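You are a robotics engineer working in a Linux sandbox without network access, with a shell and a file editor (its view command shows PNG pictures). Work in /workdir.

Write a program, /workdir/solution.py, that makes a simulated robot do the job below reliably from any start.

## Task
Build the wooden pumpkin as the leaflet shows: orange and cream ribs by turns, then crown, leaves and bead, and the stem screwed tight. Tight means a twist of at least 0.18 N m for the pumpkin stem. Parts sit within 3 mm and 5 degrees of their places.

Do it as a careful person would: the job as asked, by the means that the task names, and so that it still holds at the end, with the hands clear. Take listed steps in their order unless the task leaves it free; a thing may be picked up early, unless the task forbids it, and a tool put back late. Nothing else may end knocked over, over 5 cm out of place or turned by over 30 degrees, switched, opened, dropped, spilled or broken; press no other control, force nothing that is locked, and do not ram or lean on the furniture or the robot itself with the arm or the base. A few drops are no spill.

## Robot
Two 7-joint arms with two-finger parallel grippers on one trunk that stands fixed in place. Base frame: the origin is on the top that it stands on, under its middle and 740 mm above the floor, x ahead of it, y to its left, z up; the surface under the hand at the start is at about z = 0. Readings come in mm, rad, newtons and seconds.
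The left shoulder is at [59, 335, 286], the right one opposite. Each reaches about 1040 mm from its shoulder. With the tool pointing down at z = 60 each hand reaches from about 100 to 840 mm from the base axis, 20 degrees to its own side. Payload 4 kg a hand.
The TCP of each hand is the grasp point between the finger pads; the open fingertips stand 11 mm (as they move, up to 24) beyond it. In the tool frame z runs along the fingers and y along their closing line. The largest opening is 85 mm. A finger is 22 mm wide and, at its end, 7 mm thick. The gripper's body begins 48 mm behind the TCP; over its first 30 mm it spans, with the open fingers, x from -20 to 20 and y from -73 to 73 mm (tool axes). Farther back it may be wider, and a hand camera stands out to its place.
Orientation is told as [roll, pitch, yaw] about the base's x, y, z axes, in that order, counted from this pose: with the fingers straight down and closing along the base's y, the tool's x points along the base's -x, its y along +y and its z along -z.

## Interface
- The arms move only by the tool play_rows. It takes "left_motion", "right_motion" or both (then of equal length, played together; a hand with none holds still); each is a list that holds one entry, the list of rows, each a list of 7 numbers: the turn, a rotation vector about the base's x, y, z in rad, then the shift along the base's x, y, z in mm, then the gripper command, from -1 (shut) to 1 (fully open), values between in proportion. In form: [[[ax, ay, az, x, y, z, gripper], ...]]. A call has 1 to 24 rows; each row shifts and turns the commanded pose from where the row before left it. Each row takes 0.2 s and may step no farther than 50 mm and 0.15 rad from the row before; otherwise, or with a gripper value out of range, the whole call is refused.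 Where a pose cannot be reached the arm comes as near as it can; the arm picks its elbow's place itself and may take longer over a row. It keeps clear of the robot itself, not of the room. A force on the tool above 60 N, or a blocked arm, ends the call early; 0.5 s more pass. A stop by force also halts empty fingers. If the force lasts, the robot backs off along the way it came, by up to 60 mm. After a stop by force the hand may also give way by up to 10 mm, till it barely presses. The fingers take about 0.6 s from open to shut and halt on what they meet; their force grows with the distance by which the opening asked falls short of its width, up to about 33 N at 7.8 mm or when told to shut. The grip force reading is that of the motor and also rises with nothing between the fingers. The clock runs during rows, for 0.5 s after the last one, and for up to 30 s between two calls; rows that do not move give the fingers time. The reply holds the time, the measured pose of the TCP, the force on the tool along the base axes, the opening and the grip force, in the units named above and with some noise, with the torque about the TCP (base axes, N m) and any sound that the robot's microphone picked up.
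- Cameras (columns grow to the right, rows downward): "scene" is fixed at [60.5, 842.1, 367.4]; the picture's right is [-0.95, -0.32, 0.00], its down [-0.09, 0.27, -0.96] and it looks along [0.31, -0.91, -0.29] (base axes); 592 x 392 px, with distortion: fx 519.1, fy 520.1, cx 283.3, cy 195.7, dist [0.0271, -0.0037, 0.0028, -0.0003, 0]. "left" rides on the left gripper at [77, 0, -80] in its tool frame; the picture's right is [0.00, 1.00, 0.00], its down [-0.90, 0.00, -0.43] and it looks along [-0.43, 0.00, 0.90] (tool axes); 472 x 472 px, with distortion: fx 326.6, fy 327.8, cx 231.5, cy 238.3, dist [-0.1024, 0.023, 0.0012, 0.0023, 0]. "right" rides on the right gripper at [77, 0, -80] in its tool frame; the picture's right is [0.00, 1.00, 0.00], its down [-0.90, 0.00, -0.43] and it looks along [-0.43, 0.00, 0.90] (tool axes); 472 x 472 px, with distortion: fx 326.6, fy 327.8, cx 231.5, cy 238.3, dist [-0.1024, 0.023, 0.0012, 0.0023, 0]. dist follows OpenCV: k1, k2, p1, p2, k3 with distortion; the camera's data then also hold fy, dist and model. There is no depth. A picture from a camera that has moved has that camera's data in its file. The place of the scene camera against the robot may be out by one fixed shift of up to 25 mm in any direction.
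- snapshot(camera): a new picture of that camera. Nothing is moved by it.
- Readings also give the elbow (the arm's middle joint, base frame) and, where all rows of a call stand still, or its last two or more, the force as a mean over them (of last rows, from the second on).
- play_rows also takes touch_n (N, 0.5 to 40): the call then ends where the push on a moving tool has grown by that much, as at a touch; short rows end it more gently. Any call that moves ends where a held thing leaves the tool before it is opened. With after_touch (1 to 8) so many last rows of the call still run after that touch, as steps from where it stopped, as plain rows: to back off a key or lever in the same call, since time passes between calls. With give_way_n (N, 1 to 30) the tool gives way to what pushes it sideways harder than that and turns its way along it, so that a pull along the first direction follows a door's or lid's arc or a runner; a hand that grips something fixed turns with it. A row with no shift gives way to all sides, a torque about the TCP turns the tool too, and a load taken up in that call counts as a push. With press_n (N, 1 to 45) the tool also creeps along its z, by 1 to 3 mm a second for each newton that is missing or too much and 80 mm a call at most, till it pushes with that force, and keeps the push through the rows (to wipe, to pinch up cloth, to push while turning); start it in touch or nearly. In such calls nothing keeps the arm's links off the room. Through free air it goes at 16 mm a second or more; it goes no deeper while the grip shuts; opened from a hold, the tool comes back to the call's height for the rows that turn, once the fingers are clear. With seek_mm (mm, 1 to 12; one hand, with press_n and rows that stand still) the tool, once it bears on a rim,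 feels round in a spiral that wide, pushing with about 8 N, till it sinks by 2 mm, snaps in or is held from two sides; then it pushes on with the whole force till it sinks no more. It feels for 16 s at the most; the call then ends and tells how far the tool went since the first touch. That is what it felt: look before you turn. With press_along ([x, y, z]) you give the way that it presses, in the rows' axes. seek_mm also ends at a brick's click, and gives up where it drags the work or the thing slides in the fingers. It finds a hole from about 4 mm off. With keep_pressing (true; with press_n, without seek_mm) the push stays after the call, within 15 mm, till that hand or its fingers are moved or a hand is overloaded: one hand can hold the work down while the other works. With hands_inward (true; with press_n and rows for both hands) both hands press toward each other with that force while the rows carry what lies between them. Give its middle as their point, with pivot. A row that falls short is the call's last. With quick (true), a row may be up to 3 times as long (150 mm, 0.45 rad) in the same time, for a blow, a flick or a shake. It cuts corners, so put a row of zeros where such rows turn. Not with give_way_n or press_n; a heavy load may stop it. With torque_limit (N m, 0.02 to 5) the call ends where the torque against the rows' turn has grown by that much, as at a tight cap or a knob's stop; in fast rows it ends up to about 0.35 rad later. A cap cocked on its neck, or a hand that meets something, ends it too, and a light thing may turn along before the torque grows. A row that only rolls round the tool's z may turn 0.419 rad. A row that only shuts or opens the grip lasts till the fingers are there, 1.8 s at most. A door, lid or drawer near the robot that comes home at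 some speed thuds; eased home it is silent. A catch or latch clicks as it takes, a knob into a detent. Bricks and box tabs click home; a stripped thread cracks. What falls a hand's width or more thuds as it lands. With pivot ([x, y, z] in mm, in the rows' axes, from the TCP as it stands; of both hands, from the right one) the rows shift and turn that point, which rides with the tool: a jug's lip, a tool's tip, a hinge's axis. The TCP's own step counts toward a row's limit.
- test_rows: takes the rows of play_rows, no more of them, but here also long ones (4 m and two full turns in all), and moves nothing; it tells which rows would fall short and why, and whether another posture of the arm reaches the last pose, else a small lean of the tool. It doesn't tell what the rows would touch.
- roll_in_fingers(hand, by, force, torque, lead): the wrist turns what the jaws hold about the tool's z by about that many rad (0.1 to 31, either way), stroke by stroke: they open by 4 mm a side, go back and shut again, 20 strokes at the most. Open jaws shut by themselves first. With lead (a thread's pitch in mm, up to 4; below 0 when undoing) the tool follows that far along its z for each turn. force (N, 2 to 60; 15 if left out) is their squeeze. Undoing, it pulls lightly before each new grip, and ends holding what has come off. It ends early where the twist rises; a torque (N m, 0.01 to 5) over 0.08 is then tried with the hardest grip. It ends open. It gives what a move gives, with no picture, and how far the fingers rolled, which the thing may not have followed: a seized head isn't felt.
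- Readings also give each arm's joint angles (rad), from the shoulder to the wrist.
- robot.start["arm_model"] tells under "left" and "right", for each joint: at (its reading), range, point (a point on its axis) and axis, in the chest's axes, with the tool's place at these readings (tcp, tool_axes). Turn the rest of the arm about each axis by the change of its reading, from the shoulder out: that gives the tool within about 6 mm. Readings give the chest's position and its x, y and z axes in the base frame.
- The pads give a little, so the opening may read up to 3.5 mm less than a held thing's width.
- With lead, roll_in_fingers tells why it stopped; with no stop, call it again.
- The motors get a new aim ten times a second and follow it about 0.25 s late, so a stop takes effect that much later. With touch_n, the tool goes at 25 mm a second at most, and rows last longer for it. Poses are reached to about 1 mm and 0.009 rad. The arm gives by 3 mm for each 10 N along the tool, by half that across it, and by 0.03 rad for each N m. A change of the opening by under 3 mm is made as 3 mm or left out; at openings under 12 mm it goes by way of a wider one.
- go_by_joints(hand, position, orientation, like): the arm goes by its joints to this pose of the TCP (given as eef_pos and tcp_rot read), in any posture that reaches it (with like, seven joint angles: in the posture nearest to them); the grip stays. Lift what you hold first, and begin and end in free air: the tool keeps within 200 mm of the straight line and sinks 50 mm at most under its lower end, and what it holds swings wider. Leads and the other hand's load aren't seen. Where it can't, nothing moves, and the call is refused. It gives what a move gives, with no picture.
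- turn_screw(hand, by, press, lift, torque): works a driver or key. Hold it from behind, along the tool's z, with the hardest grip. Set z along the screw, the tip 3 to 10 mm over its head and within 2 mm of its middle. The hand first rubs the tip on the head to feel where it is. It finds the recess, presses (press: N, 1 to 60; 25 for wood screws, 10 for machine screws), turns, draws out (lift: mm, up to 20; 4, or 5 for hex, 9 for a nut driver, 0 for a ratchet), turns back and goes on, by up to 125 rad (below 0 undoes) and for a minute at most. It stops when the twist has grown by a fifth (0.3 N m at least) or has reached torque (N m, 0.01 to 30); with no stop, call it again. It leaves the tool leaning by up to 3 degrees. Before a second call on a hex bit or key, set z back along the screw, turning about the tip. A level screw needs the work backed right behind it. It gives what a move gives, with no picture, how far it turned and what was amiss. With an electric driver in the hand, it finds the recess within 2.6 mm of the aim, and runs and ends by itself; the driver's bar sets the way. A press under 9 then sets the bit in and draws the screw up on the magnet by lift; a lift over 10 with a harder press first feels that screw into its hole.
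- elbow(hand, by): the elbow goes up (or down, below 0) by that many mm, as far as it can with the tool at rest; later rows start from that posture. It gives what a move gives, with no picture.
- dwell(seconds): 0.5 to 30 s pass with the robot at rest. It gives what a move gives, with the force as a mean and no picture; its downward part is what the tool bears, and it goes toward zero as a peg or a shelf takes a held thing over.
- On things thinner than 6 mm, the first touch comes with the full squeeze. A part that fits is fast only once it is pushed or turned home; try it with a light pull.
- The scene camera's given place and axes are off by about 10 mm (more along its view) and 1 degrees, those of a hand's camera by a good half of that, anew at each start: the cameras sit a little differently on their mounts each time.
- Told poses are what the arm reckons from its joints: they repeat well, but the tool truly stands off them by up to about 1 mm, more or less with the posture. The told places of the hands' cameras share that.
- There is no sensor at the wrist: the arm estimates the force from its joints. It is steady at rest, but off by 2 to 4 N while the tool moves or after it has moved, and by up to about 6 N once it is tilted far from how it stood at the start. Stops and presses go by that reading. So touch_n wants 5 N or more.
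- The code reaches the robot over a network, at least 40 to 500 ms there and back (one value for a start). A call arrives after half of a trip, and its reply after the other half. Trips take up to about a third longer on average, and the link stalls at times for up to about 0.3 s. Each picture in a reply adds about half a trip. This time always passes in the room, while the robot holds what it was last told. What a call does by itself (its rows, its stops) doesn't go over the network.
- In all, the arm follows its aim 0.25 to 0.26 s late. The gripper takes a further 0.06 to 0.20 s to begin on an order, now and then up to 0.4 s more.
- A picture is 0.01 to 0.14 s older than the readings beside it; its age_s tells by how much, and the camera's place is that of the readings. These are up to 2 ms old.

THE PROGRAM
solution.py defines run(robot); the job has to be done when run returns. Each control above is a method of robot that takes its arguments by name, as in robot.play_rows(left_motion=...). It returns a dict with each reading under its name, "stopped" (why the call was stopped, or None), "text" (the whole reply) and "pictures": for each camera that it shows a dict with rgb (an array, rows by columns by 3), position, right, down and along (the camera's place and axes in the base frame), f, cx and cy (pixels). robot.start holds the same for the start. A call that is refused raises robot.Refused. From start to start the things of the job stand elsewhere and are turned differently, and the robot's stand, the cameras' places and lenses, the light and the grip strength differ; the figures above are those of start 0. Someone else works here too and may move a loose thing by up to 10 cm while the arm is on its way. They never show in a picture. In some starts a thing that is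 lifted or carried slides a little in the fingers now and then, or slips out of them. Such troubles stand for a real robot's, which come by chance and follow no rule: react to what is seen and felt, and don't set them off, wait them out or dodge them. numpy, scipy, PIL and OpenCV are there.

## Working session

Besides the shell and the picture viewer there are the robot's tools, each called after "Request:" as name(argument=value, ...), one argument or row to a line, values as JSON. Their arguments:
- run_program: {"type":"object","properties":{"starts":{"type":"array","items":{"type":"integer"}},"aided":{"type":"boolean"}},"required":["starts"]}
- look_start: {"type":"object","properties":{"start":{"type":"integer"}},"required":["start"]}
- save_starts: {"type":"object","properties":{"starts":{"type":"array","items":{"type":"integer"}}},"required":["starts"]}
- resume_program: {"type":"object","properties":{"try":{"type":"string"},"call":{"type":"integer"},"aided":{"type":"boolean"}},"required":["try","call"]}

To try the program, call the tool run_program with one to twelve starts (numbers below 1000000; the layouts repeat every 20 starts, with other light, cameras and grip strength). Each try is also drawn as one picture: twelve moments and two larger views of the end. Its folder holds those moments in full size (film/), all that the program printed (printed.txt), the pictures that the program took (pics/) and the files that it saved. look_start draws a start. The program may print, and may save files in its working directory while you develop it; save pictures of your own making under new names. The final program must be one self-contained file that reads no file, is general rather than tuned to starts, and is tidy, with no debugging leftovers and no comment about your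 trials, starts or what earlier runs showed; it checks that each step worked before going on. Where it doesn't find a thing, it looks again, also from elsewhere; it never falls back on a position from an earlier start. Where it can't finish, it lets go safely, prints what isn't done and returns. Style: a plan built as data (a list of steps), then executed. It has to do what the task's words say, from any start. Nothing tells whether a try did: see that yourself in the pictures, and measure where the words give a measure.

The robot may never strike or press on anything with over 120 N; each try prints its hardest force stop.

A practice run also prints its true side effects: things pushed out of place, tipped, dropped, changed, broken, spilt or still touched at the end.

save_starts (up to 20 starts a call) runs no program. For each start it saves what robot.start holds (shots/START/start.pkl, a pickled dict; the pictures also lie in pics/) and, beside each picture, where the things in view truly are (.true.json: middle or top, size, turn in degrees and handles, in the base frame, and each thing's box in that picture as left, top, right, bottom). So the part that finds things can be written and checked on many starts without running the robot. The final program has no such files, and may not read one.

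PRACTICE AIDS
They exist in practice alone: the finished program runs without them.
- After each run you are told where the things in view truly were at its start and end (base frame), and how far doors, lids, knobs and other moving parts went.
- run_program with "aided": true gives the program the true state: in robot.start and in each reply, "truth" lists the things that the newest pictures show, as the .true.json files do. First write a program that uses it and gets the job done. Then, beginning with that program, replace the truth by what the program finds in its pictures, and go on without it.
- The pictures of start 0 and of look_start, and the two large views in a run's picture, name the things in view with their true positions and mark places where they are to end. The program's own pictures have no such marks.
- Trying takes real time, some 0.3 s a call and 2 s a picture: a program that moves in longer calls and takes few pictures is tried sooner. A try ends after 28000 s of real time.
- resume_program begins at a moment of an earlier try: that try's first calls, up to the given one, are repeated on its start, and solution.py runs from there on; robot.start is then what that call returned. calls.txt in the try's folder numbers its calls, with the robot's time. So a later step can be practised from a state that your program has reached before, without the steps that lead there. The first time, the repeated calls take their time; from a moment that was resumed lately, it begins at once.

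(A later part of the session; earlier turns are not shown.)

```bash
cd /workdir && cat src/d_finding.py src/d_finding_loose.py src/e_arm.py
```

```text
# ------------------------------------------------------------------ finding things by colour, as seen from above

# Colours against that of the bench top (see shades), each with how far it strays.
COLOURS = {
    "bench": ((0.0, 0.0, -0.15), (0.035, 0.04, 0.45)),
    "paper": ((0.13, 0.04, 0.4), (0.06, 0.07, 0.3)),
    "walnut": ((0.3, -0.1, -0.42), (0.08, 0.1, 0.4)),
    "bark": ((0.3, -0.11, -0.75), (0.1, 0.1, 0.35)),
    "beech": ((0.23, -0.16, 0.0), (0.07, 0.08, 0.45)),
    "cream": ((0.17, -0.08, 0.05), (0.05, 0.07, 0.45)),
    "orange": ((0.72, -0.52, -0.6), (0.2, 0.22, 0.5)),
    "yellow": ((0.3, -0.6, 0.0), (0.1, 0.2, 0.4)),
    "green": ((-0.04, -0.16, -0.35), (0.04, 0.05, 0.3)),
}
CELL = 4.0
GRID = np.stack(np.meshgrid(np.arange(-500, 1000, CELL), np.arange(-1000, 1000, CELL), [0.0]), -1)[:, :, 0]


def shades(view):
    """For each pixel the logarithms of red over green, of blue over green, and of green."""
    red, green, blue = np.log(view.blurred() + 4).transpose(2, 0, 1)
    return np.dstack([red - green, blue - green, green])


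def bench_tint(views):
    """The shade of the bench top in one camera's pictures: what prevails in front of the robot."""
    points, samples = GRID[norm(GRID - (300, 0, 0), axis=-1) < 250], []
    for view in views:
        pixels = view.pixels(points)
        samples.append(view.sample(shades(view), pixels[None])[0][view.shows(pixels)])
    samples = np.vstack(samples)
    tint = np.median(samples, 0)
    for _ in range(4):
        tint = np.median(samples[norm((samples - tint)[:, :2], axis=1) < 0.08], 0)
    return tint


def likeness(view, colours):
    """For each pixel, from 0 to 1, how well it matches one of these colours."""
    shade = shades(view) - view.hand.tint
    return np.max([0 * shade[..., 0], *(np.exp(-(((shade - middle) / spread) ** 2).sum(-1) ** 2 / 16)
                                        for middle, spread in map(COLOURS.get, colours))], 0)


def covered(view, known):
    """Which pixels show one of these shapes, or nearly."""
    mask = np.zeros(view.rgb.shape[:2], np.uint8)
    for shape, pose in known:
        for solid in shape.solids:
            rings = np.int32(view.pixels(carry(pose @ solid.frame, solid.rings())))
            sides = np.stack([rings[:-1], rings[1:], np.roll(rings[1:], 1, 1), np.roll(rings[:-1], 1, 1)], 2)
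            for face in (rings[0], rings[-1], *sides.reshape(-1, 4, 2)):
                if face.min() > -1000:
                    cv2.fillPoly(mask, [face], 1)
    return cv2.dilate(mask, np.ones((3, 3))) > 0


def colour_votes(view, colours, known):
    """For each pixel a vote (1: one of these colours, -1: the bench top) and its weight, nil where a known thing is."""
    vote = likeness(view, colours) - likeness(view, ["bench"])
    return np.float32(np.dstack([vote, 0.3 + 0.7 * np.abs(vote)]) * ~covered(view, [*known, view.fingers])[..., None])


def from_above(views, votes, height):
    """What the votes come to over each cell of the grid at this height, and their weight. Near pictures count more."""
    points, total = GRID + (0, 0, height), np.zeros((2, *GRID.shape[:2]), np.float32)
    for view, image in zip(views, votes):
        pixels = view.pixels(points)
        nearness = view.shows(pixels) * (500 / norm(points - view.pose[:3, 3], axis=-1)) ** 2
        total += nearness * view.sample(image, pixels).transpose(2, 0, 1)
    return total[0] / (total[1] + 0.1), total[1]


def bench_outline(views):
    """The corners of the bench top, anticlockwise."""
    bare = from_above(views, [colour_votes(view, [], []) for view in views], 0)[0] < -0.3
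    bare = cv2.morphologyEx(np.uint8(bare), cv2.MORPH_OPEN, np.ones((7, 7)))
    return anticlockwise(cv2.boxPoints(cv2.minAreaRect(np.float32(GRID[bare > 0, :2]))))


def sides_of(corners):
    """For each side of a convex outline its outward normal and its distance from the origin."""
    outward = unit(np.roll(corners, -1, 0) - corners)[:, ::-1] * [1, -1]
    return np.column_stack([outward, np.zeros(len(corners)), (corners * outward).sum(1)])


def depth_within(corners, points):
    sides = sides_of(corners)
    return (sides[:, 3] - points @ sides[:, :3].T).min(-1)


def rough_pose(layer, shape, resting, allowed):
    """The pose on the bench at which a shape is most of its colours and has most bench round it, and a score up to 1."""
    points = carry(resting, shape.points)
    reach, top = norm(points[:, :2], axis=1).max(), points[:, 2].max()
    gap = 2 + 0.06 * top
    half = int((reach + 3 * gap + 8) / CELL) + 1
    cells = CELL * np.stack(np.meshgrid(*[np.arange(-half, half + 1)] * 2, [0]), -1)[:, :, 0]
    heights = np.arange(min(10, top / 2), min(top, 140), 40)
    distances = np.array([shape.distance(resting, cells + (0, 0, z)) for z in heights])
    ring = np.abs(distances.min(0) - 2 * gap - 4) < gap + 4
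    stencils, best = np.float32([-1.0 * ring / ring.sum(), *((distances < 0) / (distances < 0).sum())]), (-1.0, None)
    for yaw in range(0, 360, 360 if shape in ROUND else 10):
        matrix = cv2.getRotationMatrix2D((half, half), -yaw, 1)
        around, *layers = (cv2.filter2D(layer(z), -1, cv2.warpAffine(stencil, matrix, stencil.shape))
                           for z, stencil in zip([0, *heights], stencils))
        score = np.sqrt(np.maximum(around, 0) * np.maximum(sum(layers), 0)) * allowed
        if score.max() > best[0]:
            best = score.max(), flat(*GRID.reshape(-1, 3)[score.argmax(), :2], radians(yaw)) @ resting
    return best


def snug_pose(views, votes, shape, pose, known):
    """Shifts and turns a pose till the shape's outline parts its colours from the bench. Gives a score and the pose."""
    size = norm(shape.high - shape.middle)
    for reach in size * np.array([0.3, 0.15, 0.15, 0.07, 0.03]):
        poses, scores = nearby_poses(pose, shape.middle, reach, (shape not in ROUND) * 1.5 * reach / size, 3), 0.0
        for view, image in zip(views, votes):
            point, normal, rim = visible_edges(view, shape, pose, known)
            if (~rim).sum() > 10:
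                scale = view.focal[0] / norm(carry(pose, shape.middle) - view.pose[:3, 3])
                blur, every = max(1.5, 0.3 * reach * scale), 1 + len(point) // 150
                image = cv2.GaussianBlur(image[..., 0], (0, 0), blur)
                steps = steps_across(view, image, poses, point[~rim][::every], blur * normal[~rim][::every])
                scores = scores - steps.sum(1) * every * scale
        pose = poses[np.argmax(scores)] if np.any(scores) else pose
    return np.max(scores), pose


def likely_pose(views, shape, colours, restings, known, allowed):
    """Where a thing most likely rests on the bench, by its colours. Gives a score up to 1 and the pose."""
    votes = [colour_votes(view, colours, known) for view in views]
    layer = lru_cache(lambda height: np.minimum(from_above(views, votes, height)[0], allowed))
    rough = [rough_pose(layer, shape, resting, allowed) for resting in restings]
    poses = [pivoted(pose, shape.middle, yaw) for _, pose in rough for yaw in (0, np.pi)[:1 if shape in ROUND else 2]]
    snug = [snug_pose(views, votes, shape, pose, known) for pose in poses]
    return max(score for score, _ in rough), max(snug, key=lambda scored: scored[0])[1]


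# ------------------------------------------------------------------ finding a part that lies anyhow

SPACE = np.stack(np.mgrid[-200:201:CELL, -200:201:CELL, -1:200:CELL], -1)


def stray_votes(view, colours, others):
    """For each pixel: 1 for these colours, -1 for the bench top. Other things (colours, shape, pose) account for theirs."""
    own, bench = likeness(view, colours), likeness(view, ["bench"])
    for shown, shape, pose in [*others, (COLOURS, *view.fingers)]:
        there = covered(view, [(shape, pose)])
        if there.any():
            own, bench = np.maximum(own - there * likeness(view, shown), 0), bench * ~there
    return cv2.GaussianBlur(np.float32(own - bench), (0, 0), 1.0)


def filled(views, votes, points):
    """How far the pictures agree that the part is at each of these points, up to 1. Low points are the likelier ones."""
    total, weight = 0.0, 0.6
    for view, image in zip(views, votes):
        pixels = view.pixels(points.reshape(len(points), -1, 3))
        nearness = view.shows(pixels) * np.minimum(330 / norm(points - view.pose[:3, 3], axis=-1), 1.2).reshape(len(points), -1) ** 2
        vote = view.sample(image, pixels)
        total, weight = total + nearness * np.minimum(vote, 2 * vote), weight + nearness
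    return (total / weight).reshape(points.shape[:-1]) - points[..., 2] / 700


def loose_poses(field, corner, shape):
    """The few poses, found by chance and climbing, at which a shape best fills a field over SPACE; and the best one's score."""
    chance = np.random.default_rng(0)
    inner = chance.uniform(shape.low, shape.high, (3000, 3))
    inner = inner[shape.distance(np.eye(4), inner) < -1][:60] - shape.middle
    size = norm(inner, axis=1).max()
    seeds = corner + CELL * np.argwhere(field >= 0.5 * field.max() - 0.01)
    turns = Rotation.random(30000, random_state=chance)
    middles = chance.choice(seeds, len(turns)) - turns.apply(chance.choice(inner, len(turns)))

    def scores(turns, middles, image):
        cells = (inner @ turns.as_matrix().transpose(0, 2, 1) + middles[:, None] - corner) / CELL
        return map_coordinates(image, cells.T, order=1, cval=-1).mean(0)

    for reach, count in ((6, 400), (4, 200), (3, 100), (2, 60), (1, 60)):
        image = gaussian_filter(np.maximum(field, -0.5 / reach), (reach - 1) / CELL)
        best = np.argsort(-scores(turns, middles, image))[:count]
        turns, middles = turns[best], middles[best]
        for _ in range(8):
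            parents = np.repeat(np.arange(count), 12)
            steps = chance.normal(size=(len(parents), 6)) * reach * np.tile(np.linspace(0, 1, 12), count)[:, None]
            turns, middles = Rotation.from_rotvec(steps[:, 3:] / size) * turns[parents], middles[parents] + steps[:, :3]
            found = scores(turns, middles, image).reshape(count, 12)
            best = 12 * np.arange(count) + found.argmax(1)
            turns, middles = turns[best], middles[best]
    poses = []
    for k in np.argsort(-found.max(1)):
        pose = shift(*middles[k]) @ turn(*turns[k].as_rotvec()) @ shift(*-shape.middle)
        if len(poses) < 4 and all(shape.distance(other, carry(pose, shape.points)).max() > 5 for other in poses):
            poses.append(pose)
    return found.max(), poses


def right_way_up(thing, pose):
    """Of the poses in which a part looks the same, the one that is most like its first way of resting."""
    if thing.shape is RIB:
        return pose
    alike = [turn(z=k * FLATS) for k in range(6)] if thing.shape is STEM else [np.eye(4), shift(z=thing.shape.high[2]) @ turn(x=np.pi)]
    return max((pose @ change for change in alike), key=lambda variant: variant[2, :3] @ thing.restings[0][2, :3])

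# ------------------------------------------------------------------ arms, obstacles and free ways

class Arm:
    """The kinematics of one arm. Postures are planned with the elbow straight above the arm's line."""

    def __init__(self, model, chest):
        rest, points, axes = chest.copy(), [], []
        for angle, point, axis in zip(model["at"], np.array(model["point"]), unit(np.array(model["axis"]))):
            points.append(carry(rest, point))
            axes.append(rest[:3, :3] @ axis)
            rest = rest @ shift(*point) @ turn(*(-angle * axis)) @ shift(*-point)
        self.shoulder = np.append(points[0][:2], points[1][2])
        self.lengths = np.diff([points[1][2], points[3][2], points[5][2], carry(rest, model["tcp"])[2]])
        self.signs = np.sign(np.sum(axes, axis=1))
        self.tool_turn = np.eye(4)
        self.tool_turn[:3, :3] = Rotation.from_matrix(rest[:3, :3] @ np.transpose(model["tool_axes"])).as_matrix()
        self.low, self.high = np.sort(np.array(model["range"]) * self.signs[:, None], axis=1).T
        self.low[3], self.low[5] = 0.3, 0.2

    def forward(self, joints):
        """Tool poses, elbows and wrists for a stack of postures."""
        upper = Rotation.from_euler("ZYZ", joints[:, :3])
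        lower = upper * Rotation.from_euler("YZ", joints[:, 3:5])
        hand = lower * Rotation.from_euler("YZ", joints[:, 5:])
        elbow = self.shoulder + upper.apply([0, 0, self.lengths[0]])
        wrist = elbow + lower.apply([0, 0, self.lengths[1]])
        poses = np.tile(np.eye(4), (len(joints), 1, 1))
        poses[:, :3, :3] = hand.as_matrix()
        poses[:, :3, 3] = wrist + hand.apply([0, 0, self.lengths[2]])
        return poses @ self.tool_turn, elbow, wrist

    def inverse(self, poses):
        """Postures for a stack of tool poses, and how many rad each keeps from the joints' ends."""
        upper, lower, hand = self.lengths
        reach = poses[:, :3, 3] - hand * poses[:, :3, 2] - self.shoulder
        cosine = ((reach ** 2).sum(1) - upper ** 2 - lower ** 2) / (2 * upper * lower)
        bend = np.arccos(np.clip(cosine, -1, 1))
        heading = np.arctan2(reach[:, 1], reach[:, 0])
        lean = (np.arctan2(norm(reach[:, :2], axis=1), reach[:, 2])
                - np.arctan2(lower * np.sin(bend), upper + lower * np.cos(bend)))
        forearm = Rotation.from_euler("ZY", np.column_stack([heading, lean + bend])).as_matrix()
        rest = forearm.transpose(0, 2, 1) @ poses[:, :3, :3] @ self.tool_turn[:3, :3].T
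        joints = np.column_stack([heading, lean, 0 * lean, bend, np.arctan2(rest[:, 1, 2], rest[:, 0, 2]),
                                  np.arccos(np.clip(rest[:, 2, 2], -1, 1)), np.arctan2(rest[:, 2, 1], -rest[:, 2, 0])])
        return joints, self.slack(joints)

    def slack(self, joints):
        return (np.minimum(joints - self.low, self.high - joints) - [0.2, 0, 0, 0, 0.3, 0.02, 0.15]).min(-1)

    def links(self, joints):
        """Tool poses, and the middles of balls (LINK_RADII) that cover the arm from the shoulder on."""
        poses, elbow, wrist = self.forward(joints)
        flange = poses[:, :3, 3] - 200 * poses[:, :3, 2]
        spans = [(self.shoulder, elbow, 8), (elbow, wrist, 6), (wrist, flange, 3)]
        return poses, np.stack([a + (b - a) * k / n for a, b, n in spans for k in range(1, n + 1)], 1)


LINK_RADII = np.array([52.0] * 7 + [60.0] + [50.0] * 5 + [52.0] + [42.0] * 3)
NO_POINTS = np.zeros((0, 3))

# What is around an arm: shapes with their poses, and the links of the other arm.
Around = namedtuple("Around", "shapes links")


class Thing:
    """Something on the bench. Its place is its pose on its support: the bench (None), a thing or a hand."""

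    def __init__(self, name, shape, colours, grasps=(), restings=(np.eye(4),)):
        self.name, self.shape, self.colours, self.grasps, self.restings = name, shape, colours, grasps, restings
        self.place = self.support = self.seat = None
        self.misses = 0

    def put(self, place, support=None):
        self.place, self.support = place, support

    @property
    def pose(self):
        if self.place is None or self.support is None:
            return self.place
        return None if self.support.pose is None else self.support.pose @ self.place

    @property
    def middle(self):
        return carry(self.pose, self.shape.middle)


class Room:
    """What the arms must keep clear of."""

    def __init__(self, arms, things):
        self.things = things
        self.fixed = [(TRUNK, np.eye(4))] + [(Shape(Solid(circle(49, 16), [0, arm.shoulder[2] + 50])),
                                              shift(*arm.shoulder[:2])) for arm in arms]
        self.bench, self.wall, self.unsure = None, None, []

    def on(self, support):
        return [thing for thing in self.things if thing.support is support]

    def placed(self, without=()):
        """Shapes and poses of the things that stand at a known place."""
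        return [(thing.shape, thing.pose) for thing in self.things if thing.pose is not None
                and thing not in without and (thing.support is None or thing.support in self.things)]

    def whole(self, thing):
        """The shape of a thing together with all that sits on it."""
        if not self.on(thing):
            return thing.shape
        return Shape(*thing.shape.solids,
                     *(solid.moved(part.place) for part in self.on(thing) for solid in part.shape.solids))

    def distance(self, points, obstacles, within):
        """Distance of points from the obstacles and the wall."""
        result = np.full(points.shape[:-1], 1e3) if self.wall is None else self.wall[3] - points @ self.wall[:3]
        low, high = points.reshape(-1, 3).min(0), points.reshape(-1, 3).max(0)
        for shape, pose in obstacles:
            middle = carry(pose, shape.middle)
            if norm(middle - np.clip(middle, low, high)) < norm(shape.high - shape.middle) + within:
                result = np.minimum(result, shape.distance(pose, points, within))
        return result

    def clearance(self, arm, joints, width, around, load=NO_POINTS):
        """The room round arm, hand and the load's points in each of these postures; big parts must leave more."""
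        poses, links = arm.links(joints)
        hand = hand_shape(round(width)).points
        spare = np.append(np.interp(-hand[:, 2], [0, 45, 110], [0, 3, 8]), np.zeros(len(load)))
        points = carry(poses, np.vstack([hand, load]))
        elbow, wrist = links[:, 7] - arm.shoulder, links[:, 13] - arm.shoulder
        stray = np.minimum(0.62 * norm(elbow[:, :2], axis=1), 0.75 * norm(np.cross(elbow, unit(wrist)), axis=1))
        rooms = [points[..., 2] + 8 - 2 * spare,
                 self.distance(points, around.shapes, 40) - spare,
                 self.distance(points, self.fixed, 40) - 6,
                 norm(points[:, ::5, None] - links[:, None, :6], axis=-1) - LINK_RADII[0] - 5,
                 np.minimum(self.distance(links, around.shapes, 100), links[..., 2]) - LINK_RADII - 12,
                 self.distance(links[:, 3:], self.fixed, 100) - LINK_RADII[3:] - 10,
                 self.distance(links[:, 7], [], 0) - stray - LINK_RADII[7],
                 norm(points[:, ::5, None] - around.links, axis=-1) - LINK_RADII - 22,
                 norm(links[:, :, None] - around.links, axis=-1) - LINK_RADII - LINK_RADII[:, None] - 25]
        return np.min([room.reshape(len(joints), -1).min(1) for room in rooms], 0)


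def joint_way(start, end):
    """How far it is between postures, each joint counting by how much it swings the hand."""
    return norm((end - start) * [1.5, 1.5, 1, 1.2, 1, 1, 0.4], axis=-1)


def joint_line(start, end, step=0.06):
    return np.linspace(start, end, 2 + int(joint_way(start, end) / step))


def pose_line(corners, step=12.0):
    """Poses along straight lines through these corner poses."""
    poses = [corners[0]]
    for start, end in zip(corners, corners[1:]):
        rotation, way = turn_between(start, end), end[:3, 3] - start[:3, 3]
        count = 1 + int(max(norm(way) / step, norm(rotation) / 0.08))
        for part in np.arange(1, count + 1) / count:
            pose = turn(*(part * rotation)) @ start
            pose[:3, 3] = start[:3, 3] + part * way
            poses.append(pose)
    return np.array(poses)


def stopovers(arm, start, goal):
    """Postures that a way may lead through: round both ends, near the line between them and high over it."""
    poses, _, wrists = arm.forward(np.array([start, goal]))
    raised = np.array([shift(*(pull * (arm.shoulder - wrist)[:2]), up) @ pose @ shift(z=-back)
                       for pose, wrist in zip(poses, wrists) for pull in (0.0, 0.15, -0.15)
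                       for up, back in ((70, 0), (0, 70), (150, 0), (70, 90), (260, 0))])
    beside = np.array([shift(*way, 35) @ pose for pose in poses for way in circle(55, 6)])
    joints, slack = arm.inverse(np.vstack([raised, beside]))
    chance = np.random.default_rng(0).uniform(size=(60, 7))
    high = start + (goal - start) * chance[:, :1]
    near = high[::2] + (chance[1::2] - 0.5) * [0.5, 0.5, 0, 0.5, 0.5, 0.5, 0.8]
    high[:, 0] += 1.4 * (chance[:, 1] - 0.5)
    high[:, 1] = chance[:, 2] * 0.9 - 0.3
    high[:, 3] = 1.1 + 0.9 * chance[:, 3] - 0.8 * high[:, 1]
    high[:, 4] *= chance[:, 4]
    high[:, 5] = np.minimum(np.pi - high[:, 1] - high[:, 3], 1.9)
    high[:, 6] = start[6] + (goal - start)[6] * chance[:, 6]
    return np.vstack([joints[slack > 0], near[arm.slack(near) > 0], high[arm.slack(high) > 0]])


def free_way(arm, start, goal, clearance, margin):
    """Corner postures of a clear way between two postures, or None. Near its ends it may have less room."""
    corners = np.vstack([start, goal, stopovers(arm, start, goal)])
    first, last = clearance(corners[:2]) - 1.5

    def clear(joints):
        needed = np.minimum(first + 25 * joint_way(start, joints), last + 25 * joint_way(goal, joints))
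        return clearance(joints) > np.minimum(needed, margin)

    @lru_cache(maxsize=None)
    def passable(one, other):
        line = joint_line(corners[one], corners[other])
        return all(clear(line[k::4]).all() for k in (2, 0, 1, 3) if k < len(line))

    if passable(0, 1):
        return [start, goal]
    corners = corners[clear(corners)]
    lengths = joint_way(corners[:, None], corners) + 0.3
    for _ in range(400):
        before, route = dijkstra(lengths, indices=1, return_predecessors=True)[1], [0]
        if before[0] < 0:
            break
        while route[-1] != 1:
            route.append(before[route[-1]])
        blocked = next((leg for leg in zip(route, route[1:]) if not passable(*leg)), None)
        if blocked is None:
            return list(corners[route])
        lengths[blocked] = lengths[blocked[::-1]] = np.inf
    return None
```

```bash
cd /workdir && cat src/f_grasps.py src/g_hand.py src/h_moving.py
```

```text
# ------------------------------------------------------------------ ways to hold each part

# A grasp: the tool's pose in the part's frame, the opening before and the width in the grip, a cost,
# and whether a part that is held like this can be fitted to the pumpkin.
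Grasp = namedtuple("Grasp", "pose opening width cost fits")
DOWN = np.diag([-1.0, 1.0, -1.0, 1.0])
LEANS = (0, 10, -10, 20, -20, 30, -30, 40, -40)

# Points on the middle of a rib's band, each with the band's slope there in degrees and its width.
RIB_STATIONS = [(50, 28.5, 8, 25), (63.2, 37.3, 35, 21), (75.7, 48.9, 51, 21), (84.4, 64.6, 70, 21), (88.2, 85.5, 90, 21),
                (84.8, 105.5, 109, 21), (76, 121.4, 129, 21.5), (53, 132, 180, 22), (25.1, 123.7, 0, 21)]

# How a rib and the stem lie on the bench.
RIB_LYING = [shift(z=3) @ turn(x=side * np.pi / 2) @ shift(-68, 0, -80) for side in (1, -1)]
STEM_LYING = shift(z=13) @ turn(y=radians(94)) @ shift(z=-22.5)


def edge_grasp(pose, x, y, heading, width, lean, flip, cost=0.0, fits=True):
    """Takes a thing that lies at this pose by its edges, around the point x, y, fingertips just off the top."""
    lean = radians(lean)
    corner = shift(x, y, 1.0) @ turn(z=heading) @ shift(x=-np.clip(12 * lean, -2, 2)) @ turn(y=lean)
    tool = corner @ shift(x=-np.clip(40 * lean, -8.5, 8.5)) @ DOWN @ shift(z=-fingertip(width)) @ flip
    return Grasp(inv(pose) @ tool, min(85, width + 20), width, cost + (lean / 0.3) ** 2, fits)


def face_grasp(x, z, lean, flip, depth, cost, fits):
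    """Takes a rib by its faces, leaning in its plane, with the fingertips so deep past the point x, z."""
    tool = shift(x, 0, z) @ turn(y=radians(lean)) @ DOWN @ shift(z=depth - fingertip(6)) @ flip
    return Grasp(tool, 20, 6, cost, fits)


@lru_cache(maxsize=None)
def rib_grasps():
    """By the faces at the top of the arch; or, to pass it on, anywhere along the band by its faces or its edges."""
    grasps = [face_grasp(68, 126, lean, flip, 12.3, (lean / 20) ** 2 + 1.5 * (flip is FLIPS[0]), True)
              for lean in (0, 10, -10, 20, -20, 30, 40) for flip in FLIPS]
    for x, z, slope, width in RIB_STATIONS:
        on_arch = slope > 120
        for lean, flip in itertools.product(range(0, 360, 20), FLIPS):
            grasp = face_grasp(x, z, lean, flip, 5, 1 + 3 * on_arch, False)
            if min(hand_shape(20).distance(grasp.pose @ shift(z=-back), RIB.points).min() for back in (0, 40, 80)) > 6:
                grasps.append(grasp)
        for pose in RIB_LYING:
            along = pose[:3, :3] @ [np.cos(radians(slope)), 0, np.sin(radians(slope))]
            point, heading = carry(pose, (x, 0, z))[:2], np.arctan2(along[1], along[0])
            grasps += [edge_grasp(pose, *point, heading, width, lean, flip, 1 + 3 * on_arch, False)
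                       for lean in LEANS for flip in FLIPS]
    return grasps


def disc_grasps(width):
    return [edge_grasp(np.eye(4), 0, 0, radians(heading), width, lean, FLIPS[0])
            for heading in range(0, 360, 12) for lean in (*LEANS, 50, -50)]


def leaf_grasps(shape):
    """Across the eye, where the rod can't tip it; or, only to move it, across the blade or end to end."""
    outline = shape.solids[0].outline
    widest = outline[outline[:, 1].argmax()]
    holds = [(-2, 0, 26, 0.0, True), (widest[0] - 2, 0, 2 * widest[1], 0.0, False)]
    holds += [(shape.middle[0], np.pi / 2, np.ptp(outline[:, 0]), 2.0, False)] * int(np.ptp(outline[:, 0]) < 70)
    return [edge_grasp(np.eye(4), x, 0, heading, width, lean, flip, cost + 1.5 * fits * (flip is FLIPS[0]), fits)
            for x, heading, width, cost, fits in holds for lean in LEANS for flip in FLIPS]


def stem_grasps():
    """Along its axis, to screw it on; or from the side, leaning far enough to stand it up."""
    grasps = [Grasp(flat(0, 0, radians(heading), 24) @ DOWN @ shift(z=-fingertip(23)), 44, 23, 0.0, True)
              for heading in range(30, 360, 60)]
    return grasps + [edge_grasp(STEM_LYING, 10 - 0.17 * lean, 0, 0, 26, lean, flip, abs(lean) / 15 - (lean / 17) ** 2, False)
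                     for lean in (*LEANS, 45, 50, 55, 60) for flip in FLIPS]


def rod_grasps():
    """By the smooth part of the rod."""
    return [Grasp(flat(0, 0, radians(heading), 155) @ turn(y=radians(lean)) @ DOWN @ shift(z=-8), 32, 8, (lean / 20) ** 2, False)
            for heading in range(0, 360, 30) for lean in (0, 20, -20)]


# ------------------------------------------------------------------ driving one hand

GIVE = 0.3  # how far the arm yields to each newton


class Hand:
    """One arm with its gripper and its camera. The aim is the pose that the arm was last told to take."""

    def __init__(self, robot, side):
        self.robot, self.side = robot, side
        self.arm = Arm(robot.start["arm_model"][side], shift(*robot.start["chest position"]))
        self.load = self.grasp = None
        self.note(robot.start)
        self.aim, self.opening = self.pose, self.width
        self.camera = inv(self.pose) @ View(robot.start["pictures"][side], self).told
        self.mounting, self.calibrated = np.eye(4), False
        self.tint = self.rest = self.spare_rest = None

    def note(self, reply):
        reading = {key.partition("_")[2]: value for key, value in reply.items() if key.startswith(self.side)}
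        self.pose = shift(*reading["eef_pos"])
        self.pose[:3, :3] = Rotation.from_euler("xyz", reading["tcp_rot"]).as_matrix() @ DOWN[:3, :3]
        self.width, self.joints, self.elbow = reading["width"], reading["joint angles"], np.array(reading["elbow"])
        self.force, self.moment = np.array(reading["wrist_force"]), np.array(reading["moment"])
        self.reply = reply
        if self.load and not self.opening and (self.width < self.grasp.width / 2 or "left the tool" in str(reply["stopped"])):
            thing, self.load, self.aim = self.load, None, self.pose
            thing.put(thing.pose)
            raise Lost(thing)
        return reply["stopped"]

    @property
    def posture(self):
        return self.arm.inverse(self.pose[None])[0][0]

    def rows(self, poses):
        command = float(np.clip(self.opening / 42.5 - 1, -1, 1))
        return [[*turn_between(start, end).tolist(), *(end - start)[:3, 3].tolist(), command]
                for start, end in zip([self.aim, *poses], poses)]

    def play(self, poses, **options):
        """Goes through these poses, one a row. Tells why it stopped early, if it did."""
        for first in range(0, len(poses), 24):
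            some = poses[first:first + 24]
            stopped = self.note(self.robot.play_rows(**{self.side + "_motion": [self.rows(some)]}, **options))
            if stopped:
                line = pose_line([self.aim, *some], 0.2)
                nearest = min(line, key=lambda pose: apart(pose, self.pose))
                self.aim = nearest if apart(nearest, self.pose) < 3 else self.pose
                return stopped
            self.aim = some[-1] if apart(some[-1], self.pose) < 8 else self.pose
        return None

    def move(self, *corners, step=20.0, **options):
        return self.play(pose_line([self.aim, *corners], step)[1:], **options)

    def glide(self, *corners, **options):
        """A move that is meant to meet nothing."""
        if stopped := self.move(*corners, **options):
            raise Failed(stopped)

    def press(self, poses, force, **options):
        """Goes through these poses while it pushes down, and takes the push off again."""
        stopped = self.play(poses, press_n=force, press_along=[0, 0, -1], **options)
        self.aim = self.pose if stopped else shift(z=-GIVE * force) @ self.pose
        self.play([self.pose])

    def grip(self, opening):
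        self.opening = opening
        self.play([self.aim])

    def follow(self, way):
        """Goes along straight lines in joint space through these postures."""
        poses = []
        for start, end in zip(way, way[1:]):
            line = self.arm.forward(joint_line(start, end, 0.008))[0]
            rows = np.cumsum([0] + [max(norm((b - a)[:3, 3]) / 40, norm(turn_between(a, b)) / 0.125)
                                    for a, b in zip(line, line[1:])])
            marks = np.linspace(0, rows[-1], 2 + int(rows[-1]))
            poses += [line[np.abs(rows - mark).argmin()] for mark in marks]
        return self.play(poses)

    @property
    def twisted(self):
        """Whether the arm has strayed from the kind of posture that the plans reckon with."""
        return abs(self.joints[2]) > 1.4 or norm(self.arm.forward(self.posture[None])[1][0] - self.elbow) > 170

    def swing_to(self, pose):
        """Goes to a pose high in free air by the joints, ending with the elbow up."""
        angles = Rotation.from_matrix(pose[:3, :3] @ DOWN[:3, :3]).as_euler("xyz")
        like = self.arm.inverse(pose[None])[0][0] * self.arm.signs
        self.note(self.robot.go_by_joints(hand=self.side, position=pose[:3, 3].tolist(),
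                                          orientation=angles.tolist(), like=like.tolist()))
        self.aim = pose if apart(pose, self.pose) < 5 else self.pose

    def wait(self, seconds=0.5):
        self.note(self.robot.dwell(seconds=seconds))

    def look(self):
        self.wait()
        if apart(self.aim, self.pose) > 2.5:
            self.aim = self.pose
        return View(self.robot.snapshot(camera=self.side)["pictures"][self.side], self)


# ------------------------------------------------------------------ the shop, and moving about in it

class Shop:
    """The robot, the kit and what is known of where everything is."""

    def __init__(self, robot):
        self.robot = robot
        self.hands = [Hand(robot, side) for side in ("left", "right")]
        self.working = self.hands[0]
        things = [Thing("leaflet", LEAFLET, ["paper"]), Thing("base", BASE, ["walnut"], rod_grasps()),
                  Thing("crown", CROWN, ["walnut"], disc_grasps(66)), Thing("bead", BEAD, ["beech"], disc_grasps(28)),
                  Thing("large leaf", LARGE_LEAF, ["green"], leaf_grasps(LARGE_LEAF)),
                  Thing("small leaf", SMALL_LEAF, ["yellow"], leaf_grasps(SMALL_LEAF)),
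                  Thing("stem", STEM, ["bark"], stem_grasps(), [STEM_LYING, np.eye(4)])]
        for colour, shown in (("orange", ["orange"]), ("cream", ["cream", "beech"])):
            things.append(rack := Thing(f"{colour} rack", RACK, shown))
            for number, seat in enumerate(RACK_SEATS, 1):
                things.append(rib := Thing(f"{colour} rib {number}", RIB, [colour], rib_grasps(), RIB_LYING))
                rib.put(seat, rack)
        self.things = {thing.name: thing for thing in things}
        self.base = self.things["base"]
        self.room = Room([hand.arm for hand in self.hands], things)

    def other(self, hand):
        return self.hands[hand is self.hands[0]]

    def around(self, hand, without=(), posture=None):
        """What a hand must keep clear of. The other arm rests, unless it holds something or has a posture given."""
        other = self.other(hand)
        if posture is None:
            posture = other.posture if other.load and other.load not in without else other.rest
        (tool,), (links,) = other.arm.links(posture[None])
        shapes = self.room.placed(without) + self.room.unsure + [(hand_shape(round(other.width)), tool)]
        if other.load and other.load not in without:
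            shapes.append((other.load.shape, tool @ other.load.place))
        return Around(shapes, links)


def choose_rests(shop):
    """Gives each arm a folded posture, as far to its own side as the wall allows.

    An arm that stands by the wall must not lean back, as its elbow may then swing to any side.
    As it has to rest over the work, it gets a spare posture too.
    """
    for hand in shop.hands:
        outward, around = np.sign(hand.arm.shoulder[1]), Around([], np.full((len(LINK_RADII), 3), 1e4))
        cramped = shop.room.distance(hand.arm.shoulder[None], [], 0)[0] < 260
        if cramped:
            hand.arm.low[1] = 0.06
        radius, height, enough = (340, 510, 20) if cramped else (270, 430, 35)
        poses = np.array([flat(*hand.arm.shoulder[:2], outward * radians(heading))
                          @ flat(radius, 0, outward * np.pi / 2, height) @ DOWN for heading in range(60, -66, -5)])
        postures = hand.arm.inverse(poses)[0]
        room = shop.room.clearance(hand.arm, postures, 85, around)
        hand.rest = postures[np.argmax(room > min(room.max() - 5, enough))]
        hand.spare_rest = postures[-1] if cramped else hand.rest


def carried_points(hand):
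    """Points in the tool's frame that stand for the load, as it is and after sliding a little."""
    if hand.load is None:
        return np.array([[0, side * hand.width / 2, 42.0] for side in (-1, 0, 1)])
    points = carry(hand.load.place, hand.load.shape.points)
    return np.vstack([points, points[::3] + [0, 0, 10]])


def go(shop, hand, goal):
    """Takes the hand by a clear way to a posture, with the other arm where it is; if need be, by way of its rest."""
    around, load = shop.around(hand, posture=shop.other(hand).posture), carried_points(hand)
    clearance = partial(shop.room.clearance, hand.arm, width=hand.width, around=around, load=load)
    for tries_left in (3, 2, 1, 0):
        if apart(hand.pose, hand.arm.forward(goal[None])[0][0]) < 5:
            return
        routes = ([free_way(hand.arm, *leg, clearance, margin) for leg in zip(stops, stops[1:])]
                  for stops in ([hand.posture, goal], [hand.posture, hand.rest, goal]) for margin in (20, 11, 5))
        legs = next((legs for legs in routes if all(legs)), None)
        if legs is None or not tries_left:
            raise NoWay(f"the {hand.side} hand has no clear way")
        if stopped := hand.follow(sum(legs, [])):
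            raise Failed(stopped)
        if tries_left < 3:
            hand.aim = hand.pose


def rest(shop, hand):
    go(shop, hand, hand.rest)
    if hand.twisted:
        with suppress(shop.robot.Refused):
            hand.swing_to(hand.aim)


def travel(shop, hand, pose):
    """Takes the hand to a pose. The other arm first gets out of the way, unless it holds something."""
    if shop.other(hand).load is None:
        rest(shop, shop.other(hand))
        shop.working = hand
    if hand.twisted and hand.load is None:
        rest(shop, hand)
    go(shop, hand, hand.arm.inverse(pose[None])[0][0])


def room_along(shop, hand, corners, width, around, load=NO_POINTS):
    """The clearance of a hand that goes straight through these poses; below zero if it can't."""
    joints, slack = hand.arm.inverse(pose_line(corners, 15.0))
    if slack.min() < 0 or np.abs(np.diff(joints, axis=0)).max(initial=0) > 0.6:
        return -1.0
    return shop.room.clearance(hand.arm, joints, width, around, load).min()


def effort(hand, poses):
    """How awkward each of these poses is for the hand, infinite if it is out of reach; and the postures."""
    joints, slack = hand.arm.inverse(poses)
    stretch = norm(poses[:, :2, 3] - hand.arm.shoulder[:2], axis=1)
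    lowest = carry(poses, [(102, 0, -85), (-57, 0, -86), (0, 0, -200)])[..., 2].min(1)
    cost = 4 * np.maximum(0.3 - slack, 0) + (np.maximum(stretch - 400, 0) / 200) ** 2 + 12 * np.maximum(np.abs(joints[:, 0]) - 2.1, 0)
    return np.where((slack > 0.02) & (lowest > 9), cost, np.inf), joints


VIEW_LEANS = np.array([(forward, aside) for _ in range(18) for forward in (-40, -20, 0, 20, 40) for aside in (-20, 0, 20)])
VIEW_TURNS = np.array([turn(z=radians(20 * (k // 15))) @ turn(radians(aside), radians(forward)) @ DOWN
                       for k, (forward, aside) in enumerate(VIEW_LEANS)])


def leaning(lean=(0, 0), unlike=()):
    """The wish for a view with the tool leaning about so, and from another side than in the given views."""
    def cost(cameras):
        likeness = [np.exp(-(norm(cameras[:, :3, :3] - view.told[:3, :3], axis=(1, 2)) / 1.2) ** 2) for view in unlike]
        return norm(VIEW_LEANS - lean, axis=1) / 15 + 2.5 * sum(likeness)
    return cost


def viewpoints(shop, hand, point, distance, wish, without):
    """The best clear poses from which a hand sees a point, each with its cost."""
    cameras, poses = VIEW_TURNS @ hand.camera, VIEW_TURNS.copy()
    eyes = point - distance * cameras[:, :3, :3] @ unit(np.array([0, -0.15, 1]))
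    poses[:, :3, 3] = eyes - cameras[:, :3, 3]
    costs, joints = effort(hand, poses)
    costs += wish(cameras) + 0.5 * joint_way(joints, hand.posture) + (hand is not shop.working)
    spots = point + np.array([(0, 0, 8), (25, 0, 8), (-25, 0, 8), (0, 25, 8), (0, -25, 8)])
    screens, around, found = shop.room.placed(without) + shop.room.fixed, shop.around(hand), []
    for k in np.argsort(costs)[:np.isfinite(costs).sum()]:
        if sum(cost < costs[k] for cost, *_ in found) >= 3:
            break
        if shop.room.clearance(hand.arm, joints[k:k + 1], hand.width, around, carried_points(hand))[0] > 15:
            hidden = np.any([shape.hides(place, spots, eyes[k], 2.0) for shape, place in screens], 0).mean()
            way = shop.room.clearance(hand.arm, joint_line(hand.posture, joints[k], 0.5), hand.width, around)
            found.append((costs[k] + 6 * hidden + max(-way.min(), 0) / 25, hand, poses[k]))
    return found


def look_at(shop, point, distance, wish=leaning(), hands=None, without=()):
    """Takes a picture of a point from a clear place, with a free hand."""
    options = [option for hand in hands or [hand for hand in shop.hands if hand.load is None]
               for option in viewpoints(shop, hand, point, distance, wish, without)]
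    for _, hand, pose in sorted(options, key=lambda option: option[0])[:4]:
        with suppress(NoWay):
            travel(shop, hand, pose)
            return hand.look()
    raise NoWay("no hand can look there")
```

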